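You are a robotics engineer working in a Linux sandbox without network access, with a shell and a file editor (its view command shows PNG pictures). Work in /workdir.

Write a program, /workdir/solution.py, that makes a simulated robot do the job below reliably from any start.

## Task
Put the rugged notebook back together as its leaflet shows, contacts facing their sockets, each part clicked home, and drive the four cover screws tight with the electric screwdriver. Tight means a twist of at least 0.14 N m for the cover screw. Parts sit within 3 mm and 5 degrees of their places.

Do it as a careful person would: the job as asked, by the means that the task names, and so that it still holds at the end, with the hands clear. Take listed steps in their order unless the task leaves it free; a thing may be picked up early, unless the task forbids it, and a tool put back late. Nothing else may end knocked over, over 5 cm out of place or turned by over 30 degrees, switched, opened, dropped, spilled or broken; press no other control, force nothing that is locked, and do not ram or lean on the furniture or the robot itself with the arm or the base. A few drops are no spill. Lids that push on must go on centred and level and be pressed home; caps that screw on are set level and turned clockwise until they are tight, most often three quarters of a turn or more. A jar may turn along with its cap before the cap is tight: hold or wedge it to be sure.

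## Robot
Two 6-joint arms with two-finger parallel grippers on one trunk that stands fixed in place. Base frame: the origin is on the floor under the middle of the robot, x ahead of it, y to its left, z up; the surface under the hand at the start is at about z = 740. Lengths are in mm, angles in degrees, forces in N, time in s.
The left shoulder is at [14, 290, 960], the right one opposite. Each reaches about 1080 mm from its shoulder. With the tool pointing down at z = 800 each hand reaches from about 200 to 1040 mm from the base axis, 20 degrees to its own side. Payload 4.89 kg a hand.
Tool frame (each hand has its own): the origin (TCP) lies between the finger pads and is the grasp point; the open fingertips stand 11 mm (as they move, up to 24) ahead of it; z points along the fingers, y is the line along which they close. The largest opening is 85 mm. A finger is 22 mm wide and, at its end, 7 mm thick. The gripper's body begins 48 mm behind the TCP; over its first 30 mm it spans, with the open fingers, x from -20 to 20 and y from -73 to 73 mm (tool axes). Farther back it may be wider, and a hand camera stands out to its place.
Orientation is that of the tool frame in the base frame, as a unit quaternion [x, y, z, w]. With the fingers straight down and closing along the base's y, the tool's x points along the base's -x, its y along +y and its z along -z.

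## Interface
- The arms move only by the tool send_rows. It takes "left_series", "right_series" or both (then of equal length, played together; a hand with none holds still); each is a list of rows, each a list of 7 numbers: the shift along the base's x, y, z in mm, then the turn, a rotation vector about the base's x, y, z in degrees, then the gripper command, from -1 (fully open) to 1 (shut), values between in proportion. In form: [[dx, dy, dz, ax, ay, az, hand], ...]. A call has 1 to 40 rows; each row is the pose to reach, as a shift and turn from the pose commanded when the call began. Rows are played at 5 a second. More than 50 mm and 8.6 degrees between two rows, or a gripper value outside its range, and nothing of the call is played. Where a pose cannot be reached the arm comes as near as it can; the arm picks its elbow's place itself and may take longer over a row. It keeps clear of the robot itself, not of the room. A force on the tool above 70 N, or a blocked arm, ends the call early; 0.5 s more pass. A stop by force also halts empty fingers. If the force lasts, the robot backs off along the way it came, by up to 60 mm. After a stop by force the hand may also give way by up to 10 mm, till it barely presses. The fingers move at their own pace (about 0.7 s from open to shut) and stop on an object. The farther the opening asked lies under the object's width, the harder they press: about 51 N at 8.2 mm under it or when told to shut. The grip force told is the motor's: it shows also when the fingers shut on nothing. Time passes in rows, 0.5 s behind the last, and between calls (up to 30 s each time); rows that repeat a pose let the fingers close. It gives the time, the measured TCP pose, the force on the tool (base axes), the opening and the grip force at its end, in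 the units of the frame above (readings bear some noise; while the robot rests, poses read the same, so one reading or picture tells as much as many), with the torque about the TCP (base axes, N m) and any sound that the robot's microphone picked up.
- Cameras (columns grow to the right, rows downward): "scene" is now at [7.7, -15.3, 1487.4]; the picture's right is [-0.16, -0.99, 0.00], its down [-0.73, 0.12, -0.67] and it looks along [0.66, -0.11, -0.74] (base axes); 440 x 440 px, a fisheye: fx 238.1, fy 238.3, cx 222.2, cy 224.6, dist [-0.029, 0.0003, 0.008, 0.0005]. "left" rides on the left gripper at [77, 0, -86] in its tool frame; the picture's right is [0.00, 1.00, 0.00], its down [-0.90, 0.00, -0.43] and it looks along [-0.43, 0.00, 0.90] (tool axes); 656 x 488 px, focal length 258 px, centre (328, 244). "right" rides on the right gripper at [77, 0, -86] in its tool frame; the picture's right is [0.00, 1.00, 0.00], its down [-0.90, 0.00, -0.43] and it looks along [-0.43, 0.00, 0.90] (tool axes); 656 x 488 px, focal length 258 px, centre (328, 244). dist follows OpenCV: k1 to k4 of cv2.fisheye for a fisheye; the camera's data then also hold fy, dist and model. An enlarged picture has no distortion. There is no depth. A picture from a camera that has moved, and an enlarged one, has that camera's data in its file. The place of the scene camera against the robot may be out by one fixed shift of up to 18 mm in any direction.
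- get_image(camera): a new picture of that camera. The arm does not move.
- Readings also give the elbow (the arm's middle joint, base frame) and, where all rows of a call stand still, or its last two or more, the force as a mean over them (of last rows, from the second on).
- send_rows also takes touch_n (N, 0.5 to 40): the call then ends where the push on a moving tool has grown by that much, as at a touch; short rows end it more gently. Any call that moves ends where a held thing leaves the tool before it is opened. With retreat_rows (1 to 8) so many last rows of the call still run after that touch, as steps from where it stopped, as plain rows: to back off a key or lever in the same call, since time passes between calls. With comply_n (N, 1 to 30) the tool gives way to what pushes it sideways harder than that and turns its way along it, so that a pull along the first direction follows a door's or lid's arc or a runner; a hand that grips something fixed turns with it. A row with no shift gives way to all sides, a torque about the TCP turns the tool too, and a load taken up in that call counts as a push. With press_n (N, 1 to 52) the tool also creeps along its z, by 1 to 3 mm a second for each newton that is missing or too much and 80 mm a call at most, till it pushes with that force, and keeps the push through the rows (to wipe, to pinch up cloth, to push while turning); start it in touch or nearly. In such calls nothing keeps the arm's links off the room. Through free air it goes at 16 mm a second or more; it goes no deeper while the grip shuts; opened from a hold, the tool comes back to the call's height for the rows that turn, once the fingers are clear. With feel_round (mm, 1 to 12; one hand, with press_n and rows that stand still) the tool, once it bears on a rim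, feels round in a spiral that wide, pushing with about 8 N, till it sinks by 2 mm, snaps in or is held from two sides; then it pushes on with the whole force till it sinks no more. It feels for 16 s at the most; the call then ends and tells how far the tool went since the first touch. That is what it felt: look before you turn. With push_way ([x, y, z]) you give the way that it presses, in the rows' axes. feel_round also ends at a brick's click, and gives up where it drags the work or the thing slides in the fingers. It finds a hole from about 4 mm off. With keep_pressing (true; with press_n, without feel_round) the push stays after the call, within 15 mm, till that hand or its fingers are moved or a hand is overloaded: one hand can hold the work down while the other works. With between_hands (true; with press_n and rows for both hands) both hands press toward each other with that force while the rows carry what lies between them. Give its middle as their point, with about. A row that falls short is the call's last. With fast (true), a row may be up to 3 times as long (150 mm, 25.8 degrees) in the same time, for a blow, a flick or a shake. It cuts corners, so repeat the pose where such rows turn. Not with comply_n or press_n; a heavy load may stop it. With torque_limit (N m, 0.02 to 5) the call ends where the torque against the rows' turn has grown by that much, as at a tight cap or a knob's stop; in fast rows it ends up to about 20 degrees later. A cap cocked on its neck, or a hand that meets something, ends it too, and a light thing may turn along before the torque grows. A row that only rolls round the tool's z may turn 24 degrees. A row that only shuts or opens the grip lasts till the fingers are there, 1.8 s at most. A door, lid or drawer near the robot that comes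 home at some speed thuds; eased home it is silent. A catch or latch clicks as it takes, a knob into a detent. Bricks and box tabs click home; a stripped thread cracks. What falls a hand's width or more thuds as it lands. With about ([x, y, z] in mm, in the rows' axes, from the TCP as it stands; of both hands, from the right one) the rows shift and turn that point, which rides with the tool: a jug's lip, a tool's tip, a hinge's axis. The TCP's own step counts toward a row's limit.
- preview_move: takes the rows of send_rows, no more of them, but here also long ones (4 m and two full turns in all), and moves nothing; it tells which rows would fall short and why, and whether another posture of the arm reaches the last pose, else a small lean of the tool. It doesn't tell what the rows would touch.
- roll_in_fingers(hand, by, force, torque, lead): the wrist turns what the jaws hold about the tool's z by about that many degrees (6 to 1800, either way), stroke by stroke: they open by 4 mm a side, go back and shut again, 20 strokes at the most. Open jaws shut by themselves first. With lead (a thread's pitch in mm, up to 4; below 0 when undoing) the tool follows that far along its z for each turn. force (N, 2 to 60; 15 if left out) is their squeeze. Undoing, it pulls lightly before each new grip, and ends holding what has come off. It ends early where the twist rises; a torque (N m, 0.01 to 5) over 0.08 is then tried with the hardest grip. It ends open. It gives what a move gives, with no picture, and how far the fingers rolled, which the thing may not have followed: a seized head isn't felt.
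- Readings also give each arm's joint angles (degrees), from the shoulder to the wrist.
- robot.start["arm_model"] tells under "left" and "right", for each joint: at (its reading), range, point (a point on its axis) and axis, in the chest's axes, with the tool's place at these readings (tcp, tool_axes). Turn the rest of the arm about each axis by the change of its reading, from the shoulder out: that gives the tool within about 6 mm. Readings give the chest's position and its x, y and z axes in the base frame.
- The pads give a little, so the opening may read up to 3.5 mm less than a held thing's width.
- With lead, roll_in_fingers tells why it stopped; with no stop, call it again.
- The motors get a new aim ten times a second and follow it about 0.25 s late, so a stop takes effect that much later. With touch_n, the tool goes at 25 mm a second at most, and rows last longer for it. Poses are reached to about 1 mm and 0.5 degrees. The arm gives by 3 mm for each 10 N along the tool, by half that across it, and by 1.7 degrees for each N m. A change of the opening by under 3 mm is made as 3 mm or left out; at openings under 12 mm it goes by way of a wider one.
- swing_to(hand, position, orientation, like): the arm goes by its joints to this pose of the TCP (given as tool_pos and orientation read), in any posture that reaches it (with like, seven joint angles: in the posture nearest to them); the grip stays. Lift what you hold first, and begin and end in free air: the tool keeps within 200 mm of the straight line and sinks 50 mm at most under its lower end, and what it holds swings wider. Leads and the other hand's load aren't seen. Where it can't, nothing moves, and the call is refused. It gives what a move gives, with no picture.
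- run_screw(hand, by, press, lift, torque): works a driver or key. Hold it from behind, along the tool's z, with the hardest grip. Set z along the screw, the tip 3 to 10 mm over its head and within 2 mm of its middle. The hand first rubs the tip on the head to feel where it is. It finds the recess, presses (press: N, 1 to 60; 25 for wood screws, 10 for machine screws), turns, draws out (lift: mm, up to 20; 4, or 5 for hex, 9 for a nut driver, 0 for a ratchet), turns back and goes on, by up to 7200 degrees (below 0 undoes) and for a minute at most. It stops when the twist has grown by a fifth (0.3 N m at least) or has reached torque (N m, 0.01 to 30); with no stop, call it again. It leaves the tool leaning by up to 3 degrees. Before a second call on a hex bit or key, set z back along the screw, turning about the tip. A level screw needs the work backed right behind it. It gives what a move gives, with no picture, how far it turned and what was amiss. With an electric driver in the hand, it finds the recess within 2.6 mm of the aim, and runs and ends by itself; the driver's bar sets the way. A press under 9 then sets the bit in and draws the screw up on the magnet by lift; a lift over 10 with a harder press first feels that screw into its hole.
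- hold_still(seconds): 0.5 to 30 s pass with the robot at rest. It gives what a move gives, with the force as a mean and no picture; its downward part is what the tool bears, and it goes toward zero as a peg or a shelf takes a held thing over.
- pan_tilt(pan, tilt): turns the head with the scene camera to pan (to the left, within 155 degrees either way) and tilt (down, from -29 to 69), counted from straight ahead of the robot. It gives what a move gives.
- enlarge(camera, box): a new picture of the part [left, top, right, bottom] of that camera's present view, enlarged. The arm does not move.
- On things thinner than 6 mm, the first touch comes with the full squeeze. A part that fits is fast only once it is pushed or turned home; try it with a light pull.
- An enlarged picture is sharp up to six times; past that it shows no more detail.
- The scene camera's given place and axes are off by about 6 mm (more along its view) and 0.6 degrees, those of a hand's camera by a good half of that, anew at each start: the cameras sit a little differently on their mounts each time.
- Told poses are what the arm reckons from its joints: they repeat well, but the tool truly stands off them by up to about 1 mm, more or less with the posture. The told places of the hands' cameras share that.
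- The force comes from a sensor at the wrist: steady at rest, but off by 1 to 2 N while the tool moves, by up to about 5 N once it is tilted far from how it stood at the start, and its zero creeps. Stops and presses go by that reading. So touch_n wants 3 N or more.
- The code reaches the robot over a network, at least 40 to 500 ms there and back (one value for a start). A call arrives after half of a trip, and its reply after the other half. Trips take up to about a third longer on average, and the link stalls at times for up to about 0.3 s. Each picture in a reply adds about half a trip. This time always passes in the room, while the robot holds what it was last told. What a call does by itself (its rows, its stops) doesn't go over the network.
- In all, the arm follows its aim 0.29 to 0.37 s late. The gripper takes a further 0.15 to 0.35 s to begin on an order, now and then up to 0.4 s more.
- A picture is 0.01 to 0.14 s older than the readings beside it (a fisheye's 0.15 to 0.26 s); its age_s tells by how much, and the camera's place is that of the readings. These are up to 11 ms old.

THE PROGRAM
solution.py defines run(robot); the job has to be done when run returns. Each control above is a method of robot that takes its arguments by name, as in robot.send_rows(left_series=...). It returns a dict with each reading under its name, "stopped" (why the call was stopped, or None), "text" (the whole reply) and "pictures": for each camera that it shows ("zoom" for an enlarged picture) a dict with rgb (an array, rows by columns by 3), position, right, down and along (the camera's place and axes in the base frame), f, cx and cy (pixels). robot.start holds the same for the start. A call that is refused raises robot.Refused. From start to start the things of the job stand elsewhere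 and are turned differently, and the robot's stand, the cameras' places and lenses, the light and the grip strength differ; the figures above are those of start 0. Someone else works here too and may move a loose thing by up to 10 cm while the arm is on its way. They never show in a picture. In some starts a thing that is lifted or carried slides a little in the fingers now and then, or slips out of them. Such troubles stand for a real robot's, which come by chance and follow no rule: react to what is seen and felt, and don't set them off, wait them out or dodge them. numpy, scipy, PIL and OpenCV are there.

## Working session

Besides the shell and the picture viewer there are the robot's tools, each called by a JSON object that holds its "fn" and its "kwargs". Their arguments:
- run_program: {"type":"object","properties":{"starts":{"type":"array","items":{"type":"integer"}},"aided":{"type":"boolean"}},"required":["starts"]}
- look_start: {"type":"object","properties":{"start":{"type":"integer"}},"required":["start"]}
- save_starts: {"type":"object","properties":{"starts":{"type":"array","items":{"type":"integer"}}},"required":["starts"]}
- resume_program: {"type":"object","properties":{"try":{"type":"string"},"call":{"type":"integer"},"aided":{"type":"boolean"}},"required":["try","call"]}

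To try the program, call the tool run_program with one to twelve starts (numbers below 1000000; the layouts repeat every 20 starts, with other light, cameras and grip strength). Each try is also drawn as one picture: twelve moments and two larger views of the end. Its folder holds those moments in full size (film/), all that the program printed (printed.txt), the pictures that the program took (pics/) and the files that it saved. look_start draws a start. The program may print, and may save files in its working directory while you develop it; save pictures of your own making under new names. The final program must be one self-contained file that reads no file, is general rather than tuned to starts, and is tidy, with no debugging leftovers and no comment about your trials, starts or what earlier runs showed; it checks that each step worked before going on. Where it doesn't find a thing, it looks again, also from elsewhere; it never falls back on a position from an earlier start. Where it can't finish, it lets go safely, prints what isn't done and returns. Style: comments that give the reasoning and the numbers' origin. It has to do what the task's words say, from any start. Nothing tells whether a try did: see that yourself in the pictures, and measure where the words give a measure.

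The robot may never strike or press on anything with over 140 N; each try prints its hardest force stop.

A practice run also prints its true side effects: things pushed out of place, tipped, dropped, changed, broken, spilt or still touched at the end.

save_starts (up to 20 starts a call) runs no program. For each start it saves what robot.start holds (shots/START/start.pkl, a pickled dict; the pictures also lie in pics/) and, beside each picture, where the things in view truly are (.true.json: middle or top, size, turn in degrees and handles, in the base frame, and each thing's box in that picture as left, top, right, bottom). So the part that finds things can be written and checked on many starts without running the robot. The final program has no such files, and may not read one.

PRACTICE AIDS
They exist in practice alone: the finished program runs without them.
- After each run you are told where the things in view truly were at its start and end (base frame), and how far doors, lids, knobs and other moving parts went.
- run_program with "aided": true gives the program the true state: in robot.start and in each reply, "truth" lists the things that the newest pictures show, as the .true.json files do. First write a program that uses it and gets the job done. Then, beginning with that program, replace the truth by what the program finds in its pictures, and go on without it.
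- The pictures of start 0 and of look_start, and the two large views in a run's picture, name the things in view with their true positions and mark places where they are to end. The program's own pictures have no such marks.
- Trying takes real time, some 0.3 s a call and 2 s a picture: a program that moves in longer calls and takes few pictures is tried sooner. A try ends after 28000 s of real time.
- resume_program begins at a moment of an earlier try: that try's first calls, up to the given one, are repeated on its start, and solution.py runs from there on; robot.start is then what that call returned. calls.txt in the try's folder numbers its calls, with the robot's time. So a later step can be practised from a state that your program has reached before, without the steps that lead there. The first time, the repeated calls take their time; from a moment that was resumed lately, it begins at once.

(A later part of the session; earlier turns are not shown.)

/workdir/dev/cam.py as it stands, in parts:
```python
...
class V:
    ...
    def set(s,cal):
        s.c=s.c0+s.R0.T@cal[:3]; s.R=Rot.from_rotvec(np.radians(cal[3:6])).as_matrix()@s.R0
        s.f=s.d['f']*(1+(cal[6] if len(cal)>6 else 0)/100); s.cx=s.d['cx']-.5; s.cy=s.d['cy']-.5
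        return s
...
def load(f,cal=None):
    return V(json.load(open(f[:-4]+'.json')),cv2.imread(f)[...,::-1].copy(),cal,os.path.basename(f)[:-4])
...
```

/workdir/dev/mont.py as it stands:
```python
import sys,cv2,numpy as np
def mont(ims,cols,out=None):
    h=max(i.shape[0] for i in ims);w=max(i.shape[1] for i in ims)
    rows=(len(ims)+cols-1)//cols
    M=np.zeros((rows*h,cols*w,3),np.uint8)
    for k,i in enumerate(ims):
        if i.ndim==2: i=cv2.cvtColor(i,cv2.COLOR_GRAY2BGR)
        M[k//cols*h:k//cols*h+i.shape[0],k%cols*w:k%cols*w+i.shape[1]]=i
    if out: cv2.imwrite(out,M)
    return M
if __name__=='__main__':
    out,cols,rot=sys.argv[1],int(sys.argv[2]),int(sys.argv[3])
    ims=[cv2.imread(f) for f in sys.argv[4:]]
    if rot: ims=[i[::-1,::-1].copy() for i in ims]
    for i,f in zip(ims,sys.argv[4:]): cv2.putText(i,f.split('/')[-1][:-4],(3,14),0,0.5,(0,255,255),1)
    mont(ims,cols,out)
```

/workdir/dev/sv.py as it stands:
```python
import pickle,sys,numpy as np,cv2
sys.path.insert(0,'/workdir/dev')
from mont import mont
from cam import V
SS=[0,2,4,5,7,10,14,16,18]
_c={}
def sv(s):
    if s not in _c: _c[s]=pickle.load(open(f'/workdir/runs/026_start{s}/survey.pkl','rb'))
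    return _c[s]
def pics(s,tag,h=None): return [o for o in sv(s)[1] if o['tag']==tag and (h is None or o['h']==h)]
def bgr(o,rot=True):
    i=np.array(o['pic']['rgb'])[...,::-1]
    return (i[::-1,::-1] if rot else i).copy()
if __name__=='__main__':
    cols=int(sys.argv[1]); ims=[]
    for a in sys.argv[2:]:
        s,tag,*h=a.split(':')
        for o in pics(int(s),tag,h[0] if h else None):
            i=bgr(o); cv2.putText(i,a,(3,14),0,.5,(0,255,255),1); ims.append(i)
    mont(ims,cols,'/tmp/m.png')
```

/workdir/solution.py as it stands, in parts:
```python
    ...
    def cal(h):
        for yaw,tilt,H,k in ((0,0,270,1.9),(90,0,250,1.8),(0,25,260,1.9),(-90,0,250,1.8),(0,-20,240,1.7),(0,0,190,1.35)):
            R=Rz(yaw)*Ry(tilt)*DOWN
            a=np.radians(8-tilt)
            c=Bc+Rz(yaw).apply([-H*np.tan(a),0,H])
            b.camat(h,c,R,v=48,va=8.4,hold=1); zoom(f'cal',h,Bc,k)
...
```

View /tmp/m1.png

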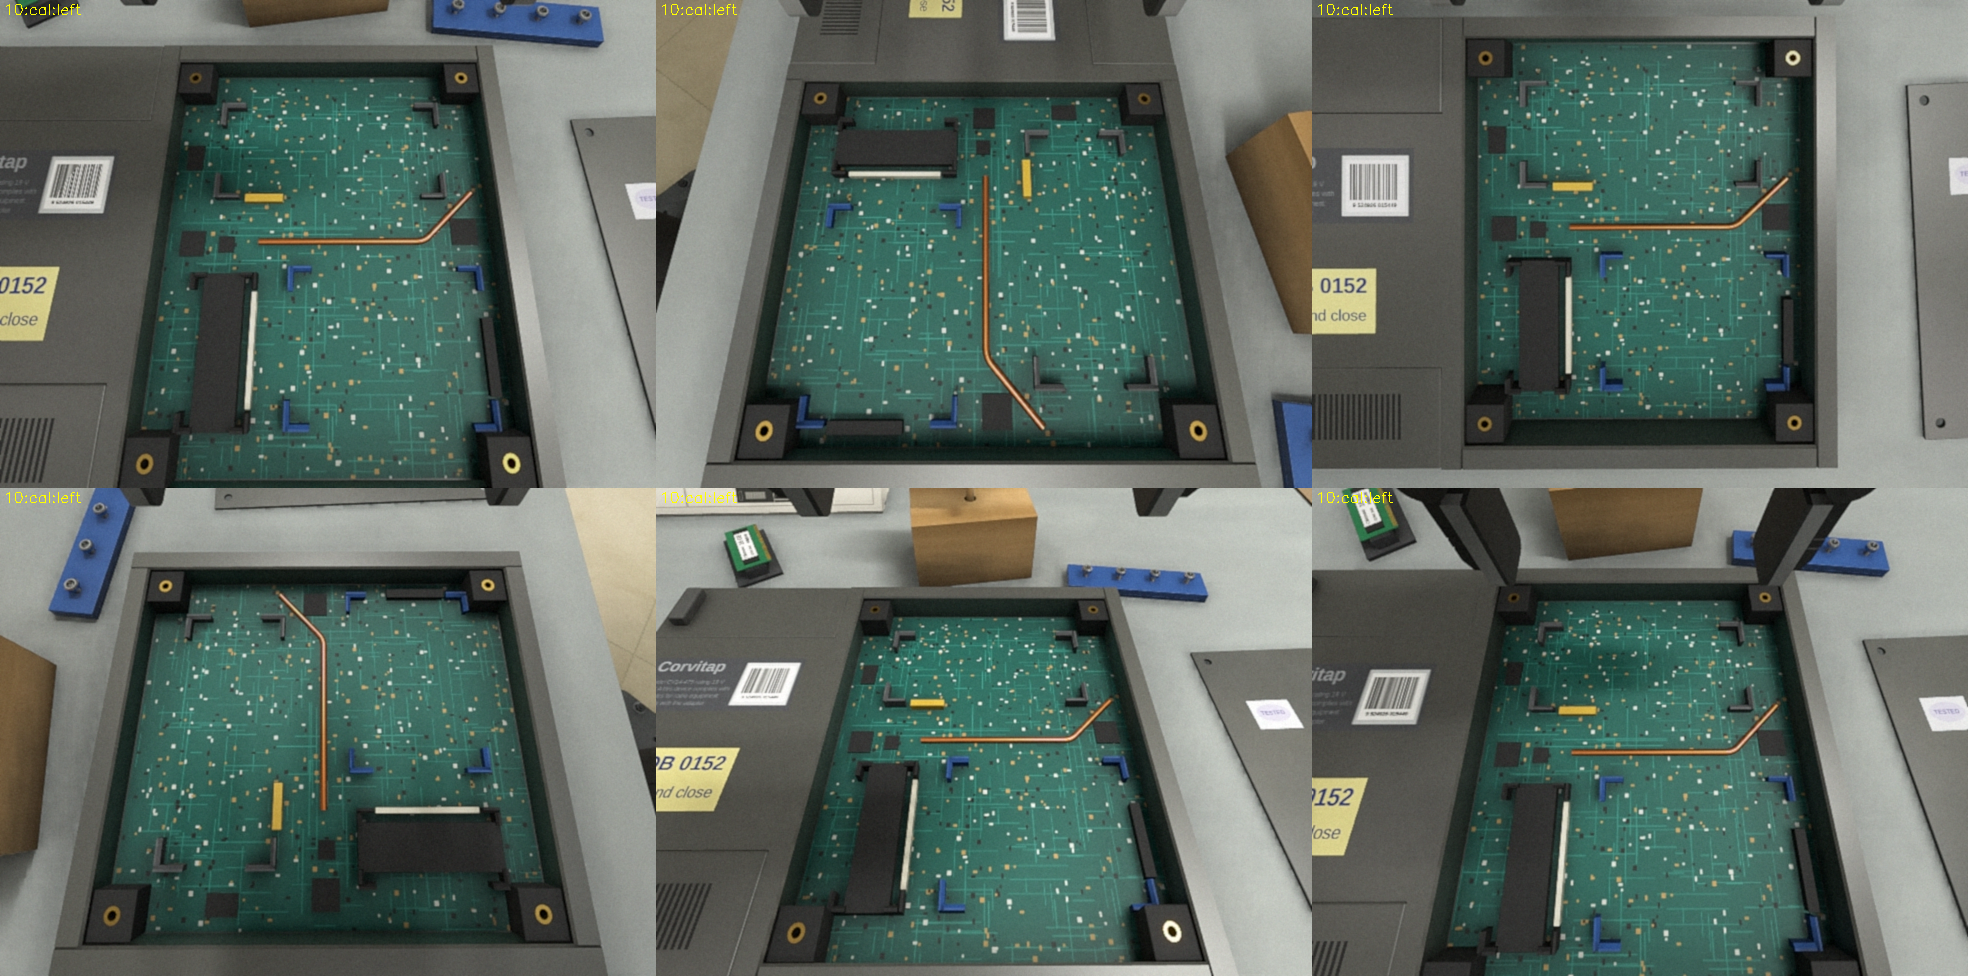

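```bash
cd /workdir; mkdir -p dev/src; cat > dev/src/a_geom.py <<'E'
import cv2
import numpy as np
from scipy.spatial.transform import Rotation

# ----------------------------------------------------------------------------------------------
# Rigid poses, as 4 x 4 matrices (mm, degrees)
# ----------------------------------------------------------------------------------------------

inv = np.linalg.inv
norm = np.linalg.norm


def pose(position=(0, 0, 0), turn=(0, 0, 0)):
    """The pose at `position`, turned by the rotation vector `turn`."""
    result = np.eye(4)
    result[:3, :3] = cv2.Rodrigues(np.radians(np.asarray(turn, float)))[0]
    result[:3, 3] = position
    return result


def shift(x=0.0, y=0.0, z=0.0):
    return pose((x, y, z))


def spin(degrees):
    return pose(turn=(0, 0, degrees))


def moved_to(frame, position):
    result = frame.copy()
    result[:3, 3] = position
    return result


def apply(frame, points):
    return np.asarray(points, float) @ frame[:3, :3].T + frame[:3, 3]


def rotation_vector(frame):
    return Rotation.from_matrix(frame[:3, :3]).as_rotvec(degrees=True)


def lean_and_yaw(frame):
    """Splits a turn into a yaw about the vertical and then a lean about a level axis."""
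    up = frame[:3, 2]
    axis = np.cross((0, 0, 1), up)
    lean = axis / max(norm(axis), 1e-9) * np.degrees(np.arctan2(norm(axis), up[2]))
    level = pose(turn=-lean) @ frame
    return lean, np.degrees(np.arctan2(level[1, 0], level[0, 0]))


def tilt_of(frame):
    return norm(lean_and_yaw(frame)[0])


def yaw_of(frame):
    return lean_and_yaw(frame)[1]


def wrap(degrees, period=360.0):
    return (degrees + period / 2) % period - period / 2


def unit(vector):
    return vector / np.maximum(norm(vector, axis=-1, keepdims=True), 1e-9)
E
cat > dev/src/b_vision.py <<'E'


# ----------------------------------------------------------------------------------------------
# Seeing: every thing is a set of edges, found coarsely in a view from above and then fitted
# ----------------------------------------------------------------------------------------------

# An edge is told by the colour difference across it (weights of red, green and blue), which
# holds up under any light far better than the colours themselves.
LIGHT, DARK, EITHER, YELLOW, BLUE, GREEN = range(6)
TONES = np.array([[1 / 3, 1 / 3, 1 / 3], [-1 / 3, -1 / 3, -1 / 3], [1 / 3, 1 / 3, 1 / 3],
                  [0.5, 0.5, -1], [-0.75, -0.25, 1], [-1, 1, 0]], np.float32)
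BLACK_LEVEL = 25.0    # added to the brightness that a step is divided by, so that grain in shadows counts little
FAINTEST = 0.06       # the least relative step that counts as an edge


def line(start, end, tone, outward, pitch=3.0):
    """Edge points as rows: place, direction along the edge, direction out of the patch, tone."""
    start, end = np.asarray(start, float), np.asarray(end, float)
    count = max(2, int(round(norm(end - start) / pitch)))
    share = (np.arange(count)[:, None] + 0.5) / count
    rest = np.concatenate([unit(end - start), outward, [tone]])
    return np.hstack([start + share * (end - start), np.tile(rest, (count, 1))])


def rectangle(x0, x1, y0, y1, z, tone, pitch=3.0):
    return np.vstack([line((x0, y0, z), (x1, y0, z), tone, (0, -1, 0), pitch),
                      line((x0, y1, z), (x1, y1, z), tone, (0, 1, 0), pitch),
                      line((x0, y0, z), (x0, y1, z), tone, (-1, 0, 0), pitch),
                      line((x1, y0, z), (x1, y1, z), tone, (1, 0, 0), pitch)])


def disc(x, y, z, radius, tone, count=16):
    angle = np.arange(count) * 2 * np.pi / count
    out = np.column_stack([np.cos(angle), np.sin(angle), np.zeros(count)])
    along = np.cross((0, 0, 1), out)
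    return np.hstack([(x, y, z) + radius * out, along, out, np.full((count, 1), tone)])


def placed(edges, frame):
    turn = frame[:3, :3].T
    return np.hstack([apply(frame, edges[:, :3]), edges[:, 3:6] @ turn, edges[:, 6:9] @ turn, edges[:, 9:]])


class View:
    """A picture with its camera's pose; `mount` corrects the told pose in the camera's own frame."""

    def __init__(self, picture, mount):
        self.image = cv2.GaussianBlur(np.asarray(picture["rgb"], np.float32), (0, 0), 0.7)
        axes = np.array([picture["right"], picture["down"], picture["along"]], float).T
        self.told = moved_to(np.eye(4), picture["position"])
        self.told[:3, :3] = Rotation.from_matrix(axes).as_matrix()
        self.camera = self.told @ mount
        self.focal = picture["f"]
        self.centre = np.array([picture["cx"], picture["cy"]]) - 0.5    # pixel centres count from 0

    def pixels(self, local):
        return self.centre + self.focal * local[..., :2] / np.maximum(local[..., 2:], 1.0)

    def project(self, points):
        return self.pixels(apply(inv(self.camera), points))

    def inside(self, pixels, margin=3):
        height, width = self.image.shape[:2]
        return np.all((pixels >= margin) & (pixels <= (width - 1 - margin, height - 1 - margin)), axis=-1)

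    def sample(self, pixels):
        pixels = pixels.astype(np.float32)
        return cv2.remap(self.image, pixels[..., 0], pixels[..., 1], cv2.INTER_LINEAR,
                         borderMode=cv2.BORDER_REPLICATE)

    def on_level(self, pixels, z):
        """Where the rays through these pixels meet the level plane at height z."""
        pixels = np.asarray(pixels, float)
        rays = np.concatenate([(pixels - self.centre) / self.focal, np.ones(pixels.shape[:-1] + (1,))], -1)
        rays = rays @ self.camera[:3, :3].T
        return self.camera[:3, 3] + rays * (z - self.camera[2, 3]) / np.minimum(rays[..., 2:], -1e-3)

    def from_above(self, middle, half, z, grain):
        """The square round `middle` on the level z, redrawn with rows along x and columns along y."""
        steps = np.arange(-round(half / grain), round(half / grain) + 1) * grain
        x, y = np.meshgrid(middle[0] + steps, middle[1] + steps, indexing="ij")
        pixels = self.project(np.dstack([x, y, np.full(x.shape, z)]))
        size = grain * self.focal / norm(self.camera[:3, 3] - (middle[0], middle[1], z))
        smooth = cv2.GaussianBlur(self.image, (0, 0), max(0.3, 0.4 * size))    # against aliasing
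        drawn = cv2.remap(smooth, *np.moveaxis(pixels.astype(np.float32), -1, 0), cv2.INTER_LINEAR,
                          borderMode=cv2.BORDER_REPLICATE)
        return drawn, self.inside(pixels), np.dstack([x, y])


def candidates(view, edges, middle, half, z, grain, yaws, keep=6):
    """The level poses, on the height z and within `half` of `middle`, whose edges best meet the picture's."""
    level = np.median(edges[:, 2])
    edges = edges[np.abs(edges[:, 2] - level) < 3 * grain]    # other heights would be drawn out of place
    edges = edges[np.linspace(0, len(edges) - 1, min(len(edges), 120)).astype(int)]
    pad = int(np.ceil(norm(edges[:, :2], axis=1).max() / grain)) + 1
    drawn, seen, ground = view.from_above(middle, half + pad * grain, z + level, grain)
    brightness = cv2.blur(drawn.mean(2), (5, 5)) + BLACK_LEVEL
    directions, answers = 24, {}
    for tone in set(edges[:, 9].astype(int)):
        channel = drawn @ TONES[tone]
        fall = -np.dstack([cv2.Sobel(channel, cv2.CV_32F, 0, 1), cv2.Sobel(channel, cv2.CV_32F, 1, 0)]) / 4
        steepness = norm(fall, axis=2) / brightness
        strength = seen * steepness / (steepness + 2 * FAINTEST)
        for k in range(directions):
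            angle = 2 * np.pi * k / directions
            match = unit(fall) @ np.float32([np.cos(angle), np.sin(angle)])
            match = np.abs(match) if tone == EITHER else np.maximum(match, 0)
            answers[tone, k] = cv2.GaussianBlur(np.float32(strength * match ** 4), (3, 3), 0)
    size = drawn.shape[0] - 2 * pad
    found = []
    for yaw in yaws:
        turned = placed(edges, spin(yaw))
        cells = np.round(turned[:, :2] / grain).astype(int) + pad
        ways = np.round(np.arctan2(turned[:, 7], turned[:, 6]) / (2 * np.pi) * directions).astype(int) % directions
        total = np.zeros((size, size), np.float32)
        for (row, column), way, tone in zip(cells, ways, edges[:, 9].astype(int)):
            total += answers[tone, way][row:row + size, column:column + size]
        for _ in range(min(keep, 4)):
            _, best, _, (column, row) = cv2.minMaxLoc(total)
            found.append((best, *ground[row + pad, column + pad], yaw))
            cv2.circle(total, (column, row), 4, 0, -1)
    chosen = []
    for _, x, y, yaw in sorted(found, reverse=True):
        if all(np.hypot(x - a, y - b) > 4 * grain or abs(wrap(yaw - c)) > 20 for a, b, c in chosen):
            chosen.append((x, y, yaw))
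            if len(chosen) == keep:
                break
    return [pose((x, y, z), (0, 0, yaw)) for x, y, yaw in chosen]


def nearest_edges(view, local, reach):
    """For edge points given in the camera's frame: where the picture's edge is, within `reach` mm.

    Returns its pixel, the direction across it, the mm that a pixel spans there, whether the point
    is in the picture and whether an edge was met.
    """
    at = view.pixels(local[:, :3])
    along = unit(view.pixels(local[:, :3] + local[:, 3:6]) - at)
    across = along[:, ::-1] * (1, -1)
    across *= np.sign(np.sum(across * (view.pixels(local[:, :3] + local[:, 6:9]) - at), axis=1))[:, None]
    scale = np.maximum(local[:, 2], 1.0) / view.focal
    span = np.maximum(reach / scale, 2.0)    # never less than two pixels
    half = int(min(np.ceil(np.median(span)), 40)) + 2
    offsets = np.arange(-half, half + 1)
    ladder = at[:, None] + offsets[None, :, None] * across[:, None]
    profile = sum(view.sample(ladder + side * along[:, None]) for side in (-1.2, 0, 1.2)) / 3
    tones = local[:, 9].astype(int)
    channel = np.einsum("nkc,nc->nk", profile, TONES[tones])
    fall = channel[:, :-2] - channel[:, 2:]
    fall[tones == EITHER] = np.abs(fall[tones == EITHER])
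    strength = fall / (cv2.blur(profile.mean(2), (7, 1))[:, 1:-1] + BLACK_LEVEL)
    before, peak, after = fall[:, :-2], fall[:, 1:-1], fall[:, 2:]
    strength, offsets = strength[:, 1:-1], offsets[2:-2]
    merit = np.where((peak >= before) & (peak > after) & (strength > FAINTEST),
                     strength / (strength + 0.3) * np.exp(-(offsets / span[:, None]) ** 2), 0)
    rows, best = np.arange(len(at)), merit.argmax(1)
    before, peak, after = before[rows, best], peak[rows, best], after[rows, best]
    offset = offsets[best] + 0.5 * (before - after) / np.minimum(before - 2 * peak + after, -1e-6)
    visible = view.inside(at) & (local[:, 2] > 20)
    met = visible & (merit[rows, best] > 0)
    return at + np.where(met, offset, 0)[:, None] * across, across, scale, visible, met


class Fit:
    """A fitted pose. `score` is the share of the edge points in view that lie on an edge, `seen` the share in view."""

    def __init__(self, frame, score, seen, mount):
        self.pose, self.score, self.seen, self.mount = frame, score, seen, mount
        self.position = frame[:3, 3]


def fit(views, edges, guess, slack, reach=3.0, mount_slack=None):
    """Fits the edges to the pictures, starting from the pose `guess`.

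    `slack` is how far the pose may be expected to be off (x, y, z in mm and three turns in
    degrees, in its own frame). With `mount_slack`, the camera's place on the hand is fitted too.
    """
    slack = np.concatenate([slack, [] if mount_slack is None else mount_slack])
    change = np.zeros(len(slack))

    def to_cameras(values):
        thing = guess @ pose(values[:3], values[3:6])
        back = np.eye(4) if mount_slack is None else inv(pose(values[6:9], values[9:]))
        return [back @ inv(view.camera) @ thing for view in views]

    def misses(values):
        return np.concatenate([np.sum((view.pixels(apply(frame, edges[:, :3])) - at) * across, axis=1) * scale
                               for view, frame, (at, across, scale, _, _) in zip(views, to_cameras(values), found)])

    for stage in np.geomspace(reach, 0.5, 4 + 2 * int(reach > 2) + 2 * int(reach > 5)):
        found = [nearest_edges(view, placed(edges, frame), stage) for view, frame in zip(views, to_cameras(change))]
        scale, visible, met = (np.concatenate([each[k] for each in found]) for k in (2, 3, 4))
        miss = misses(change)
        slope = np.column_stack([(misses(change + 0.01 * step) - miss) / 0.01 for step in np.eye(len(slack))])
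        step = np.zeros(len(slack))
        for width in (1.0, 0.7, 0.5, 0.4):
            weight = met / (1 + ((miss + slope @ step) / np.maximum(width * stage, 0.6 * scale)) ** 2) ** 2
            # Neighbouring points share their errors, so a picture counts as 30 points good to 0.2 mm.
            weight *= 30 * len(views) / max(met.sum(), 30) / max(0.2, 0.2 * stage) ** 2
            step = -np.linalg.solve(slope.T @ (slope * weight[:, None]) + np.diag(slack ** -2.0),
                                    slope.T @ (weight * miss) + change / slack ** 2)
        change += step
    on_edge = met & (np.abs(misses(change)) < np.maximum(0.4, 0.8 * scale))
    mount = np.eye(4) if mount_slack is None else pose(change[6:9], change[9:])
    return Fit(guess @ pose(change[:3], change[3:6]), on_edge.sum() / max(visible.sum(), 1), visible.mean(), mount)
E
cat > dev/t_cal.py <<'E'
import sys,time,pickle
sys.path.insert(0,'/workdir/dev')
from sv import *
exec(open('/workdir/dev/src/a_geom.py').read()); exec(open('/workdir/dev/src/b_vision.py').read())
H=[(98,19),(98,-147),(-98,19),(-98,-147)]
rings=np.vstack([disc(x,y,37.3,3.8,YELLOW) for x,y in H]+[disc(x,y,37.3,2.1,DARK,12) for x,y in H])
CAL={}
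for s in SS:
    T,out=sv(s); N=T['rugged notebook']['centre']
    for h in('left','right'):
        vs=[View(o['pic'],np.eye(4)) for o in pics(s,'cal',h)]
        g=pose((N[0],N[1],740))
        # per view coarse
        fs=[]
        for v in vs:
            cs=candidates(v,rings,N,20,740,1.0,[-2,-1,0,1,2],keep=2)
            f=max((fit([v],rings,c,[10,10,10,2,2,2],reach=4) for c in cs),key=lambda f:f.score); fs.append(f)
        from scipy.optimize import least_squares
        P=np.array([(x,y,37.3) for x,y in H])
        ok=[(v,f) for v,f in zip(vs,fs) if f.score>.6 and f.seen>.9]
        def res(x):
            G=g@pose(x[:3],x[3:6]); M=pose(x[6:9],x[9:])
            return np.concatenate([((v.pixels(apply(inv(v.camera@M)@G,P))-v.project(apply(f.pose,P)))*250/v.focal).ravel()/.2 for v,f in ok]+[x/np.array([20,20,.7,.1,.1,5,5,5,8,1,1,1])])
        r=least_squares(res,np.zeros(12),loss='soft_l1'); x=r.x
        M=pose(x[6:9],x[9:]); CAL[s,h]=(M,g@pose(x[:3],x[3:6]))
        print(s,h,len(ok),np.round([f.score for f in fs],2),'N',np.round(x[:6],2),'M',np.round(x[6:],2),'rms',np.round(np.std(r.fun[:-12])*.2,2))
pickle.dump(CAL,open('/workdir/dev/cal.pkl','wb'))
E
time python3 dev/t_cal.py
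```

```text
0 left 3 [0.93 1.   1.   1.   0.97 0.95] N [-0.83 -2.87  0.18 -0.06  0.02 -0.01] M [-2.22 -1.08  1.48  0.07 -0.28 -0.05] rms 0.06
0 right 5 [1.   1.   1.   1.   0.99 1.  ] N [-2.4  -0.77 -0.05 -0.03  0.11  0.29] M [ 0.32 -0.82  1.36  0.27  0.22 -0.31] rms 0.11
2 left 3 [0.92 0.97 0.99 1.   0.96 0.86] N [-0.02 -1.19  0.15 -0.01  0.01  0.41] M [ 1.19 -0.94  1.76  0.08  0.18 -0.3 ] rms 0.03
2 right 2 [0.76 0.79 0.4  0.44 0.91 0.73] N [ 0.3  -1.59  0.01  0.01  0.01 -0.42] M [-0.88  2.07  5.67  0.16  0.09  0.12] rms 0.05
4 left 2 [0.57 0.6  0.57 0.62 0.75 0.59] N [-1.6  -0.83 -0.02 -0.04  0.07  0.23] M [-1.61  2.36  0.86 -0.16 -0.09 -0.47] rms 0.08
4 right 3 [0.98 0.96 0.57 1.   0.99 0.96] N [ 0.21 -0.52 -0.17  0.02  0.07 -0.3 ] M [-0.31 -2.39  3.62 -0.45 -0.3   0.32] rms 0.09
5 left 4 [1.   1.   1.   1.   0.99 1.  ] N [ 0.65 -0.68 -0.31  0.01 -0.01  0.05] M [ 0.01  3.71  3.83 -0.2   0.    0.03] rms 0.07
5 right 0 [0.39 0.4  0.45 0.45 0.43 0.48] N [0. 0. 0. 0. 0. 0.] M [0. 0. 0. 0. 0. 0.] rms nan
7 left 5 [0.98 0.96 0.95 0.95 0.97 0.89] N [ 1.11 -0.4  -0.2   0.01 -0.05 -0.26] M [ 1.97  1.22 -2.07  0.07 -0.24  0.72] rms 0.1
7 right 4 [1.   1.   1.   1.   0.99 1.  ] N [ 0.45 -0.83  0.22  0.04 -0.04  0.03] M [-0.53 -1.56  2.79 -0.41 -0.1   0.36] rms 0.11
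10 left 5 [0.78 0.74 0.69 0.73 0.75 0.71] N [ 0.18 -0.37 -0.2   0.02  0.07 -0.03] M [-0.32 -1.49 -4.73 -0.07 -0.08  0.03] rms 0.16
10 right 5 [1.   1.   1.   1.   0.87 0.98] N [ 0.24 -1.85  0.51 -0.    0.11 -0.22] M [-0.18 -0.64 -0.73  0.28 -0.05  0.05] rms 0.09
14 left 1 [0.4  0.59 0.41 0.4  1.   0.59] N [-2.04  1.12  0.04 -0.    0.    0.18] M [-0.07 -1.42  4.45  0.11  0.14  0.17] rms 0.0
14 right 4 [0.77 0.78 0.59 0.78 0.92 0.68] N [-2.15 -0.98  0.26 -0.01  0.08  1.05] M [ 0.95 -1.61 -3.82 -0.31  0.31 -0.66] rms 0.1
16 left 4 [0.74 0.77 0.67 0.77 0.9  0.71] N [ 1.44 -1.69 -0.81 -0.02 -0.08 -0.81] M [ 2.72  2.07  3.64  0.35 -0.06  0.75] rms 0.21
16 right 4 [0.72 0.74 0.58 0.69 0.87 0.75] N [ 0.42 -0.93  0.5  -0.09 -0.03  0.1 ] M [-2.28 -2.02 -2.43  0.22  0.08  0.01] rms 0.06
18 left 0 [0.54 0.38 0.45 0.48 0.45 0.57] N [0. 0. 0. 0. 0. 0.] M [0. 0. 0. 0. 0. 0.] rms nan
18 right 5 [0.91 0.94 0.89 0.88 0.85 0.82] N [ 0.89 -1.15  0.7   0.   -0.12 -0.45] M [ 0.75  2.44 -4.19  0.4  -0.26  0.56] rms 0.14
numpy/_core/_methods.py:222: RuntimeWarning: Degrees of freedom <= 0 for slice
  ret = _var(a, axis=axis, dtype=dtype, out=out, ddof=ddof,
numpy/_core/_methods.py:180: RuntimeWarning: invalid value encountered in divide
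  arrmean = um.true_divide(arrmean, div, out=arrmean,
numpy/_core/_methods.py:214: RuntimeWarning: invalid value encountered in scalar divide
  ret = ret.dtype.type(ret / rcount)

real	0m27.495s
user	0m26.156s
sys	0m1.560s
```

```bash
cd /workdir; cat > dev/dv.py <<'E'
import sys,time,pickle,glob,json,os
sys.path.insert(0,'/workdir/dev')
from sv import *
for f in sorted(glob.glob('/workdir/dev/src/[a-c]_*.py')): exec(compile(open(f).read(),f,'exec'))
np.set_printoptions(precision=2,suppress=True,linewidth=200)
def overlay(v,edges,T,k=1,box=None,reach=.5):
    im=np.clip(v.image[...,::-1],0,255).astype(np.uint8)
    loc=placed(edges,inv(v.camera)@T); at,across,scale,vis,met=nearest_edges(v,loc,reach); uv=v.pixels(loc[:,:3])
    ok=met&(np.abs(((uv-at)*across).sum(1))*scale<np.maximum(.4,.8*scale))
    if box is None: box=(0,0,656,488)
    x0,y0,x1,y1=[int(b) for b in box]; x0=max(x0,0);y0=max(y0,0)
    im=cv2.resize(im[y0:y1,x0:x1],None,fx=k,fy=k,interpolation=cv2.INTER_CUBIC)
    for p,o in zip(uv,ok):
        q=((p-(x0,y0)+.5)*k-.5)
        if np.all(np.abs(q)<5000): cv2.circle(im,tuple(np.round(q*16).astype(int)),16,(0,255,0) if o else (0,0,255),-1,cv2.LINE_AA,4)
    return im
def ortho(v,T,xr,yr,z,s,step=10,gamma=1.,grid=True):
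    X,Y=np.meshgrid(xr[1]-(np.arange(int((xr[1]-xr[0])*s)))/s,yr[1]-(np.arange(int((yr[1]-yr[0])*s)))/s,indexing='ij')
    im=v.sample(v.project(apply(T,np.dstack([X,Y,X*0+z]))))[...,::-1]
    im=np.ascontiguousarray((255*np.clip(im/255,0,1)**gamma).astype(np.uint8))
    if not grid: return im
    ov=im.copy()
    for x in np.arange(np.ceil(xr[0]/step)*step,xr[1],step):
        r=int(round((xr[1]-x)*s)); cv2.line(ov,(0,r),(im.shape[1],r),(255,0,255),1)
        for i in(im,ov): cv2.putText(i,f'{x:g}',(0,r-2),0,0.35,(0,255,255),1)
    for y in np.arange(np.ceil(yr[0]/step)*step,yr[1],step):
        c=int(round((yr[1]-y)*s)); cv2.line(ov,(c,0),(c,im.shape[0]),(255,0,255),1)
        for i in(im,ov): cv2.putText(i,f'{y:g}',(c+2,10),0,0.35,(0,255,255),1)
    return cv2.addWeighted(im,0.7,ov,0.3,0)
def loadpic(f):
    d=json.load(open(f[:-4]+'.json')); d['rgb']=cv2.imread(f)[...,::-1]; return d
def xyzr(T): return np.r_[T[:3,3],lean_and_yaw(T)[0][:2],yaw_of(T)]
E
cat > /tmp/a.py <<'E'
exec(open('/workdir/dev/dv.py').read())
CAL=pickle.load(open('/workdir/dev/cal.pkl','rb'))
H=[(98,19),(98,-147),(-98,19),(-98,-147)]
rings=np.vstack([disc(x,y,37.3,3.8,YELLOW) for x,y in H]+[disc(x,y,37.3,2.1,DARK,12) for x,y in H])
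ims=[]
for s,h in((5,'right'),(18,'left'),(5,'left'),(14,'left')):
    N=sv(s)[0]['rugged notebook']['centre']
    v=View(pics(s,'cal',h)[0]['pic'],np.eye(4))
    f=max((fit([v],rings,c,[10,10,10,2,2,2],reach=4) for c in candidates(v,rings,N,20,740,1.0,[-2,-1,0,1,2],keep=2)),key=lambda f:f.score)
    for x,y in H:
        u=v.project(apply(f.pose,(x,y,37.3))); ims.append(overlay(v,rings,f.pose,6,(u[0]-20,u[1]-20,u[0]+20,u[1]+20)))
mont(ims,8,'/tmp/m.png')
E
python3 /tmp/a.py
```

```text
(no output)
```

View /tmp/m.png

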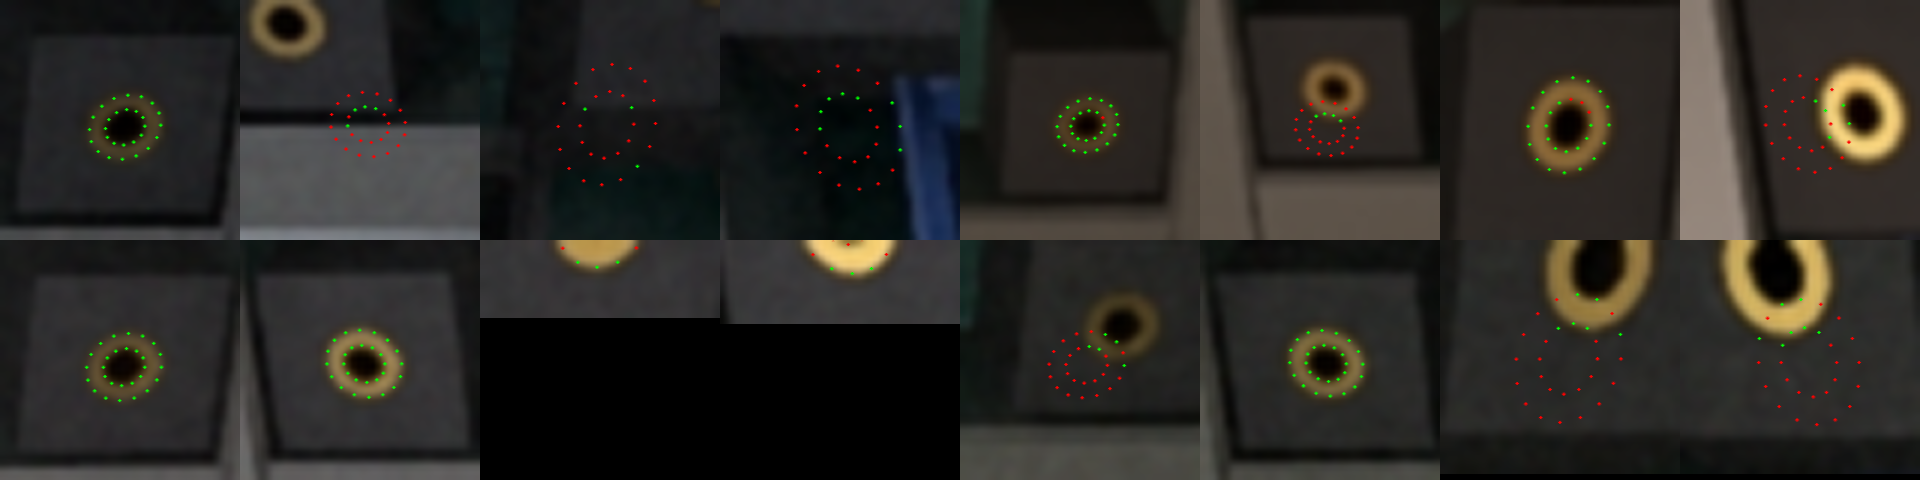

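```bash
cd /workdir; cat > dev/t_cal.py <<'E'
exec(open('/workdir/dev/dv.py').read())
from scipy.optimize import least_squares
H=[(98,19),(98,-147),(-98,19),(-98,-147)]
ring=np.vstack([disc(0,0,0,3.8,YELLOW),disc(0,0,0,2.1,DARK,12)])
CAL={};OBS={}
for s in SS:
    T,out=sv(s); N=T['rugged notebook']['centre']
    for h in('left','right'):
        vs=[View(o['pic'],np.eye(4)) for o in pics(s,'cal',h)]
        g=pose((N[0],N[1],740)); obs=[];sc=[]
        for i,v in enumerate(vs):
            for x,y in H:
                P=np.array((x,y,37.3)); W=apply(g,P)
                f=max((fit([v],ring,c,[5,5,3,.01,.01,.01],reach=1) for c in candidates(v,ring,W,15,W[2],.6,[0],keep=2)),key=lambda f:f.score)
                sc.append(f.score)
                if f.score>.8 and f.seen==1: obs.append((v,P,v.project(f.position),i))
        OBS[s,h]=[(v.told,v.focal,v.centre,P,u,i) for v,P,u,i in obs]
        def res(x):
            G=g@pose(x[:3],x[3:6]); M=pose(x[6:9],x[9:])
            return np.concatenate([(v.pixels(apply(inv(v.camera@M)@G,P))-u)*250/v.focal/.3 for v,P,u,_ in obs]+[x/np.array([20,20,.7,.1,.1,5,5,5,8,.5,.5,.5])])
        r=least_squares(res,np.zeros(12),loss='soft_l1'); x=r.x
        M=pose(x[6:9],x[9:]); CAL[s,h]=(M,g@pose(x[:3],x[3:6]))
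        print(s,h,len(obs),'N',np.round(x[:6],2),'M',np.round(x[6:],2),'rms',np.round(np.std(r.fun[:-12])*.3,2))
pickle.dump(CAL,open('/workdir/dev/cal.pkl','wb'));pickle.dump(OBS,open('/workdir/dev/obs.pkl','wb'))
E
time python3 dev/t_cal.py
```

```text
0 left 19 N [-0.83 -2.85  0.05 -0.03  0.03  0.06] M [-2.46 -1.34  1.63  0.03 -0.22 -0.1 ] rms 0.07
0 right 22 N [-2.22 -0.76 -0.02 -0.02  0.06  0.15] M [ 0.31 -1.03  1.31  0.22  0.18 -0.17] rms 0.11
2 left 20 N [ 0.19 -1.22 -0.06  0.01  0.01  0.22] M [ 1.47 -1.32  2.    0.04  0.07 -0.14] rms 0.08
2 right 12 N [-0.21 -1.57  0.34  0.    0.01 -0.06] M [-1.03  1.91  5.35  0.1   0.26 -0.18] rms 0.08
4 left 1 N [-4.8   1.03 -0.   -0.    0.    0.21] M [-0.07  0.38  0.09 -0.02 -0.    0.01] rms 0.0
4 right 19 N [ 0.07 -0.51  0.1   0.03  0.03 -0.18] M [-0.57 -2.47  3.4  -0.49 -0.21  0.23] rms 0.09
5 left 19 N [ 0.67 -0.68 -0.26  0.01 -0.01  0.04] M [-0.01  3.61  3.72 -0.23  0.    0.04] rms 0.08
5 right 19 N [ 1.21 -1.8   1.27 -0.   -0.07 -0.06] M [ 2.38 -2.03  9.33  0.25  0.22 -0.08] rms 0.1
7 left 21 N [ 0.83 -0.4  -0.15  0.02 -0.06  0.01] M [ 1.99  1.14 -2.04  0.06 -0.15  0.46] rms 0.1
7 right 20 N [ 0.33 -0.83  0.19  0.03 -0.02  0.14] M [-0.53 -1.52  2.84 -0.4  -0.06  0.25] rms 0.1
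10 left 8 N [ 0.05 -0.37 -0.28  0.01  0.01  0.1 ] M [-0.24 -1.92 -4.78 -0.15 -0.06 -0.1 ] rms 0.08
10 right 21 N [ 0.28 -1.87  0.46 -0.    0.04 -0.23] M [ 0.05 -1.31 -0.79  0.16 -0.09  0.03] rms 0.12
14 left 20 N [-0.56 -1.02  0.26  0.01  0.03  0.47] M [-2.09 -0.41  5.93  0.07  0.22 -0.09] rms 0.16
14 right 10 N [-1.64 -0.95  0.31  0.01  0.03  0.62] M [ 0.38 -1.75 -3.9  -0.34  0.24 -0.16] rms 0.1
16 left 11 N [ 0.57 -1.74 -0.46 -0.02 -0.02 -0.05] M [1.8  2.17 3.51 0.36 0.34 0.13] rms 0.09
16 right 7 N [ 0.53 -0.9   0.23 -0.02  0.    0.04] M [-2.33 -2.   -1.92  0.28  0.07  0.09] rms 0.05
18 left 19 N [ 0.6  -1.47  0.65 -0.01 -0.01  0.2 ] M [ 0.4   1.83 -8.07  0.14 -0.08  0.15] rms 0.09
18 right 16 N [ 0.49 -1.16  0.65  0.   -0.05 -0.12] M [ 0.8   2.48 -3.98  0.43 -0.16  0.25] rms 0.14
real	0m7.203s
user	0m7.193s
sys	0m0.207s
```

```bash
cd /workdir; sed -i 's/^H=.*/H=[(98,83),(98,-83),(-98,83),(-98,-83)]/; s/g=pose((N\[0\],N\[1\],740))/g=pose((N[0],N[1]-65,740))/; s/f.score>.8/f.score>.5/; s/3.8,YELLOW/3.9,YELLOW/; s/2.1,DARK/1.9,DARK/' dev/t_cal.py; python3 dev/t_cal.py | cut -c1-110
cat > /tmp/a.py <<'E'
exec(open('/workdir/dev/dv.py').read())
CAL=pickle.load(open('/workdir/dev/cal.pkl','rb'))
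M,G=CAL[7,'left']
a=ortho(View(pics(7,'zone','left')[0]['pic'],M),G,(-130,130),(90,250),40,3.6,gamma=.8)
b=ortho(View(pics(7,'cal','left')[2]['pic'],M),G,(-130,130),(-120,170),40,3.6,gamma=.7)
cv2.imwrite('/tmp/m.png',np.hstack([a,b]))
E
python3 /tmp/a.py
```

```text
0 left 20 N [-0.75 -1.86  0.07 -0.03  0.03  0.07] M [-2.47 -1.35  1.66  0.03 -0.21 -0.1 ] rms 0.06
0 right 22 N [-2.06  0.25 -0.02 -0.02  0.06  0.19] M [ 0.31 -1.08  1.34  0.21  0.19 -0.21] rms 0.1
2 left 20 N [ 0.43 -0.2  -0.09  0.    0.02  0.22] M [ 1.45 -1.27  2.05  0.05  0.07 -0.15] rms 0.07
2 right 20 N [-0.28 -0.58  0.42 -0.01  0.01  0.17] M [-1.2   1.96  5.4   0.11  0.37 -0.38] rms 0.1
4 left 19 N [-1.23  0.11 -0.12  0.02  0.09  0.08] M [-1.52  2.69  1.26 -0.09 -0.17 -0.34] rms 0.14
4 right 19 N [-0.12  0.5   0.07  0.03  0.03 -0.18] M [-0.59 -2.46  3.42 -0.49 -0.21  0.24] rms 0.09
5 left 19 N [ 0.71  0.31 -0.26  0.   -0.01  0.02] M [-0.02  3.6   3.73 -0.23  0.    0.05] rms 0.08
5 right 19 N [ 1.15 -0.8   1.25  0.01 -0.06 -0.05] M [ 2.36 -2.05  9.33  0.25  0.23 -0.08] rms 0.09
7 left 22 N [ 0.85  0.62 -0.19  0.02 -0.07 -0.05] M [ 1.93  1.06 -2.02  0.04 -0.16  0.52] rms 0.1
7 right 20 N [ 0.49  0.17  0.15  0.03 -0.02  0.14] M [-0.54 -1.53  2.85 -0.4  -0.06  0.25] rms 0.1
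10 left 22 N [ 0.19  0.65 -0.22  0.    0.05  0.06] M [-0.25 -1.98 -4.78 -0.16 -0.08 -0.04] rms 0.1
10 right 22 N [ 0.04 -0.85  0.57 -0.01  0.05 -0.21] M [ 0.11 -1.26 -0.89  0.16 -0.09  0.02] rms 0.12
14 left 20 N [-0.03 -0.02  0.26  0.    0.03  0.44] M [-2.09 -0.39  5.94  0.07  0.21 -0.06] rms 0.15
14 right 22 N [-0.94  0.02  0.39  0.01  0.03  0.54] M [ 1.85 -1.98 -3.91 -0.39  0.   -0.26] rms 0.14
16 left 20 N [ 0.55 -0.66 -0.81 -0.01 -0.06 -0.52] M [2.26 2.05 3.58 0.34 0.11 0.51] rms 0.21
16 right 22 N [ 0.52  0.11  0.53 -0.04 -0.03 -0.08] M [-2.18 -2.   -2.42  0.22  0.01  0.18] rms 0.08
18 left 20 N [ 0.85 -0.47  0.7  -0.   -0.01  0.19] M [ 0.38  1.86 -8.06  0.14 -0.08  0.17] rms 0.09
18 right 22 N [ 0.37 -0.14  0.66  0.01 -0.06 -0.2 ] M [ 0.96  2.36 -4.1   0.39 -0.22  0.32] rms 0.14
```

View /tmp/m.png

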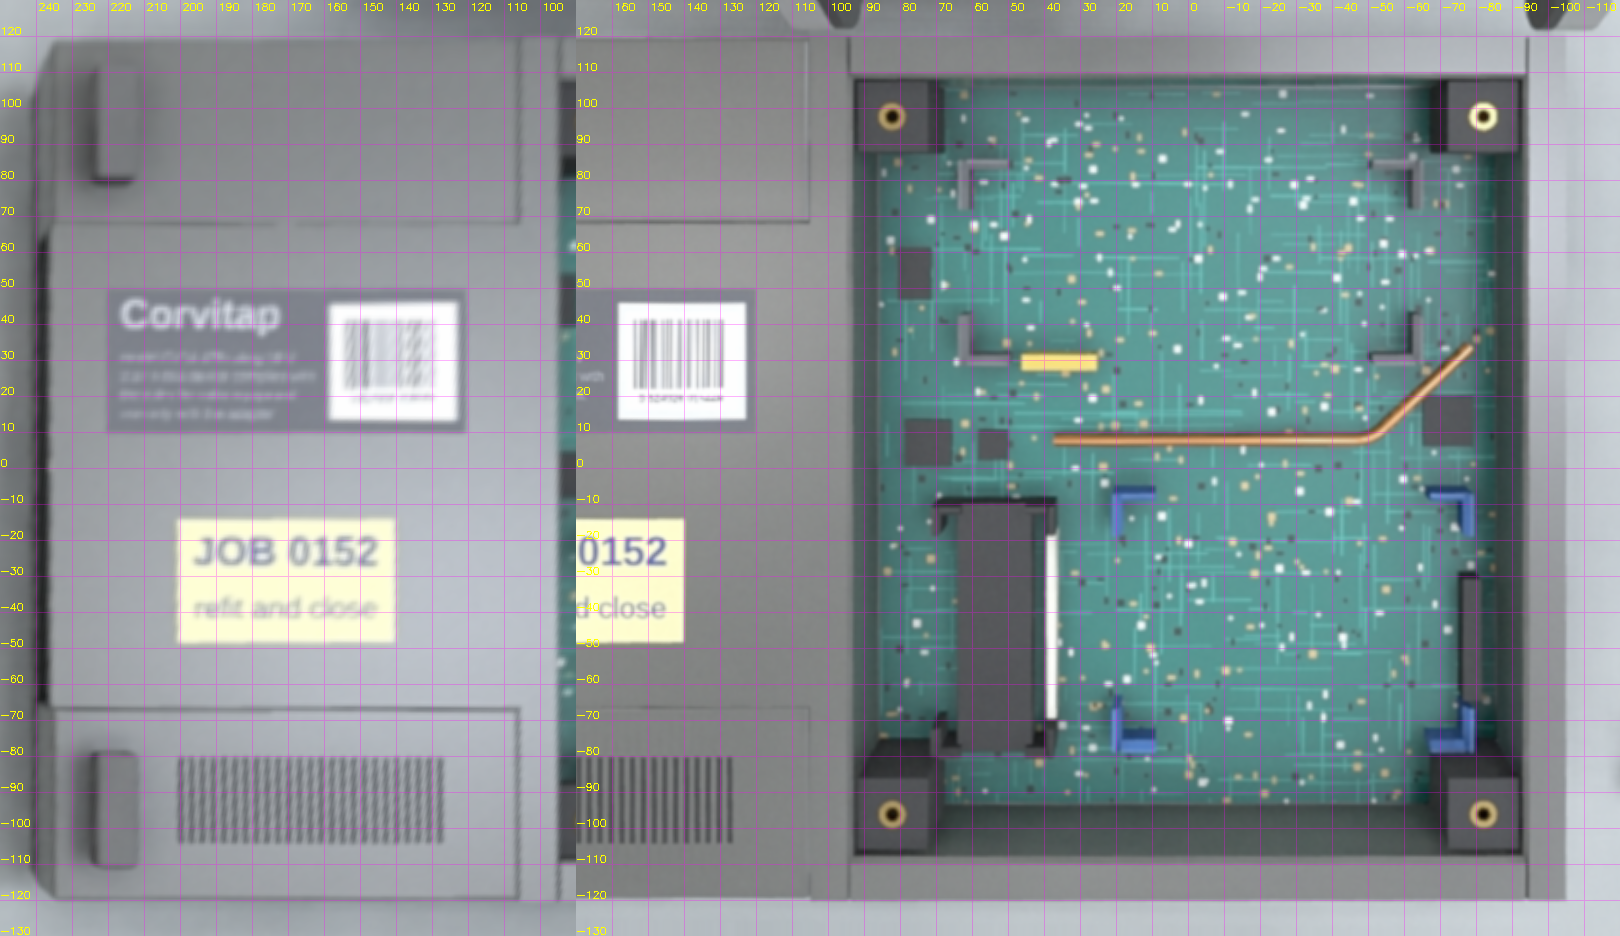

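```bash
cd /workdir; cat >> dev/dv.py <<'E'
NAMES=dict(memory='short memory module',disk='tabbed hard disk',battery='flat battery pack',drive='modular optical drive',cover='vented base cover',stand='blue screw stand',driver='electric cross screwdriver')
def truepose(t,k):
    z=dict(memory=754,drive=759.3,driver=966).get(k)
    if z is None or abs(t['foot_top_z'][k=='driver']-z)>1.5: z=t['foot_top_z'][k=='driver']
    return pose((t['centre'][0],t['centre'][1],z),(0,0,t['yaw']+(-180 if k=='drive' else 90)))
E
cat > /tmp/a.py <<'E'
exec(open('/workdir/dev/dv.py').read())
CAL=pickle.load(open('/workdir/dev/cal.pkl','rb'))
s=7;T=sv(s)[0]
def o(k,n,xr,yr,z,sc,step=10,g=.8):
    p=pics(s,k+n)[0]; return ortho(View(p['pic'],CAL[s,p['h']][0]),truepose(T[NAMES[k]],k),xr,yr,z,sc,step,g)
mont([o('memory','2',(-40,40),(-22,22),3.5,9,5),o('disk','1',(-42,42),(-55,55),9,7),o('battery','1',(-35,35),(-72,72),17,5.4,g=.6),o('cover','1',(-115,115),(-100,100),3,3.2,20)],2,'/tmp/m.png')
E
python3 /tmp/a.py
```

```text
(no output)
```

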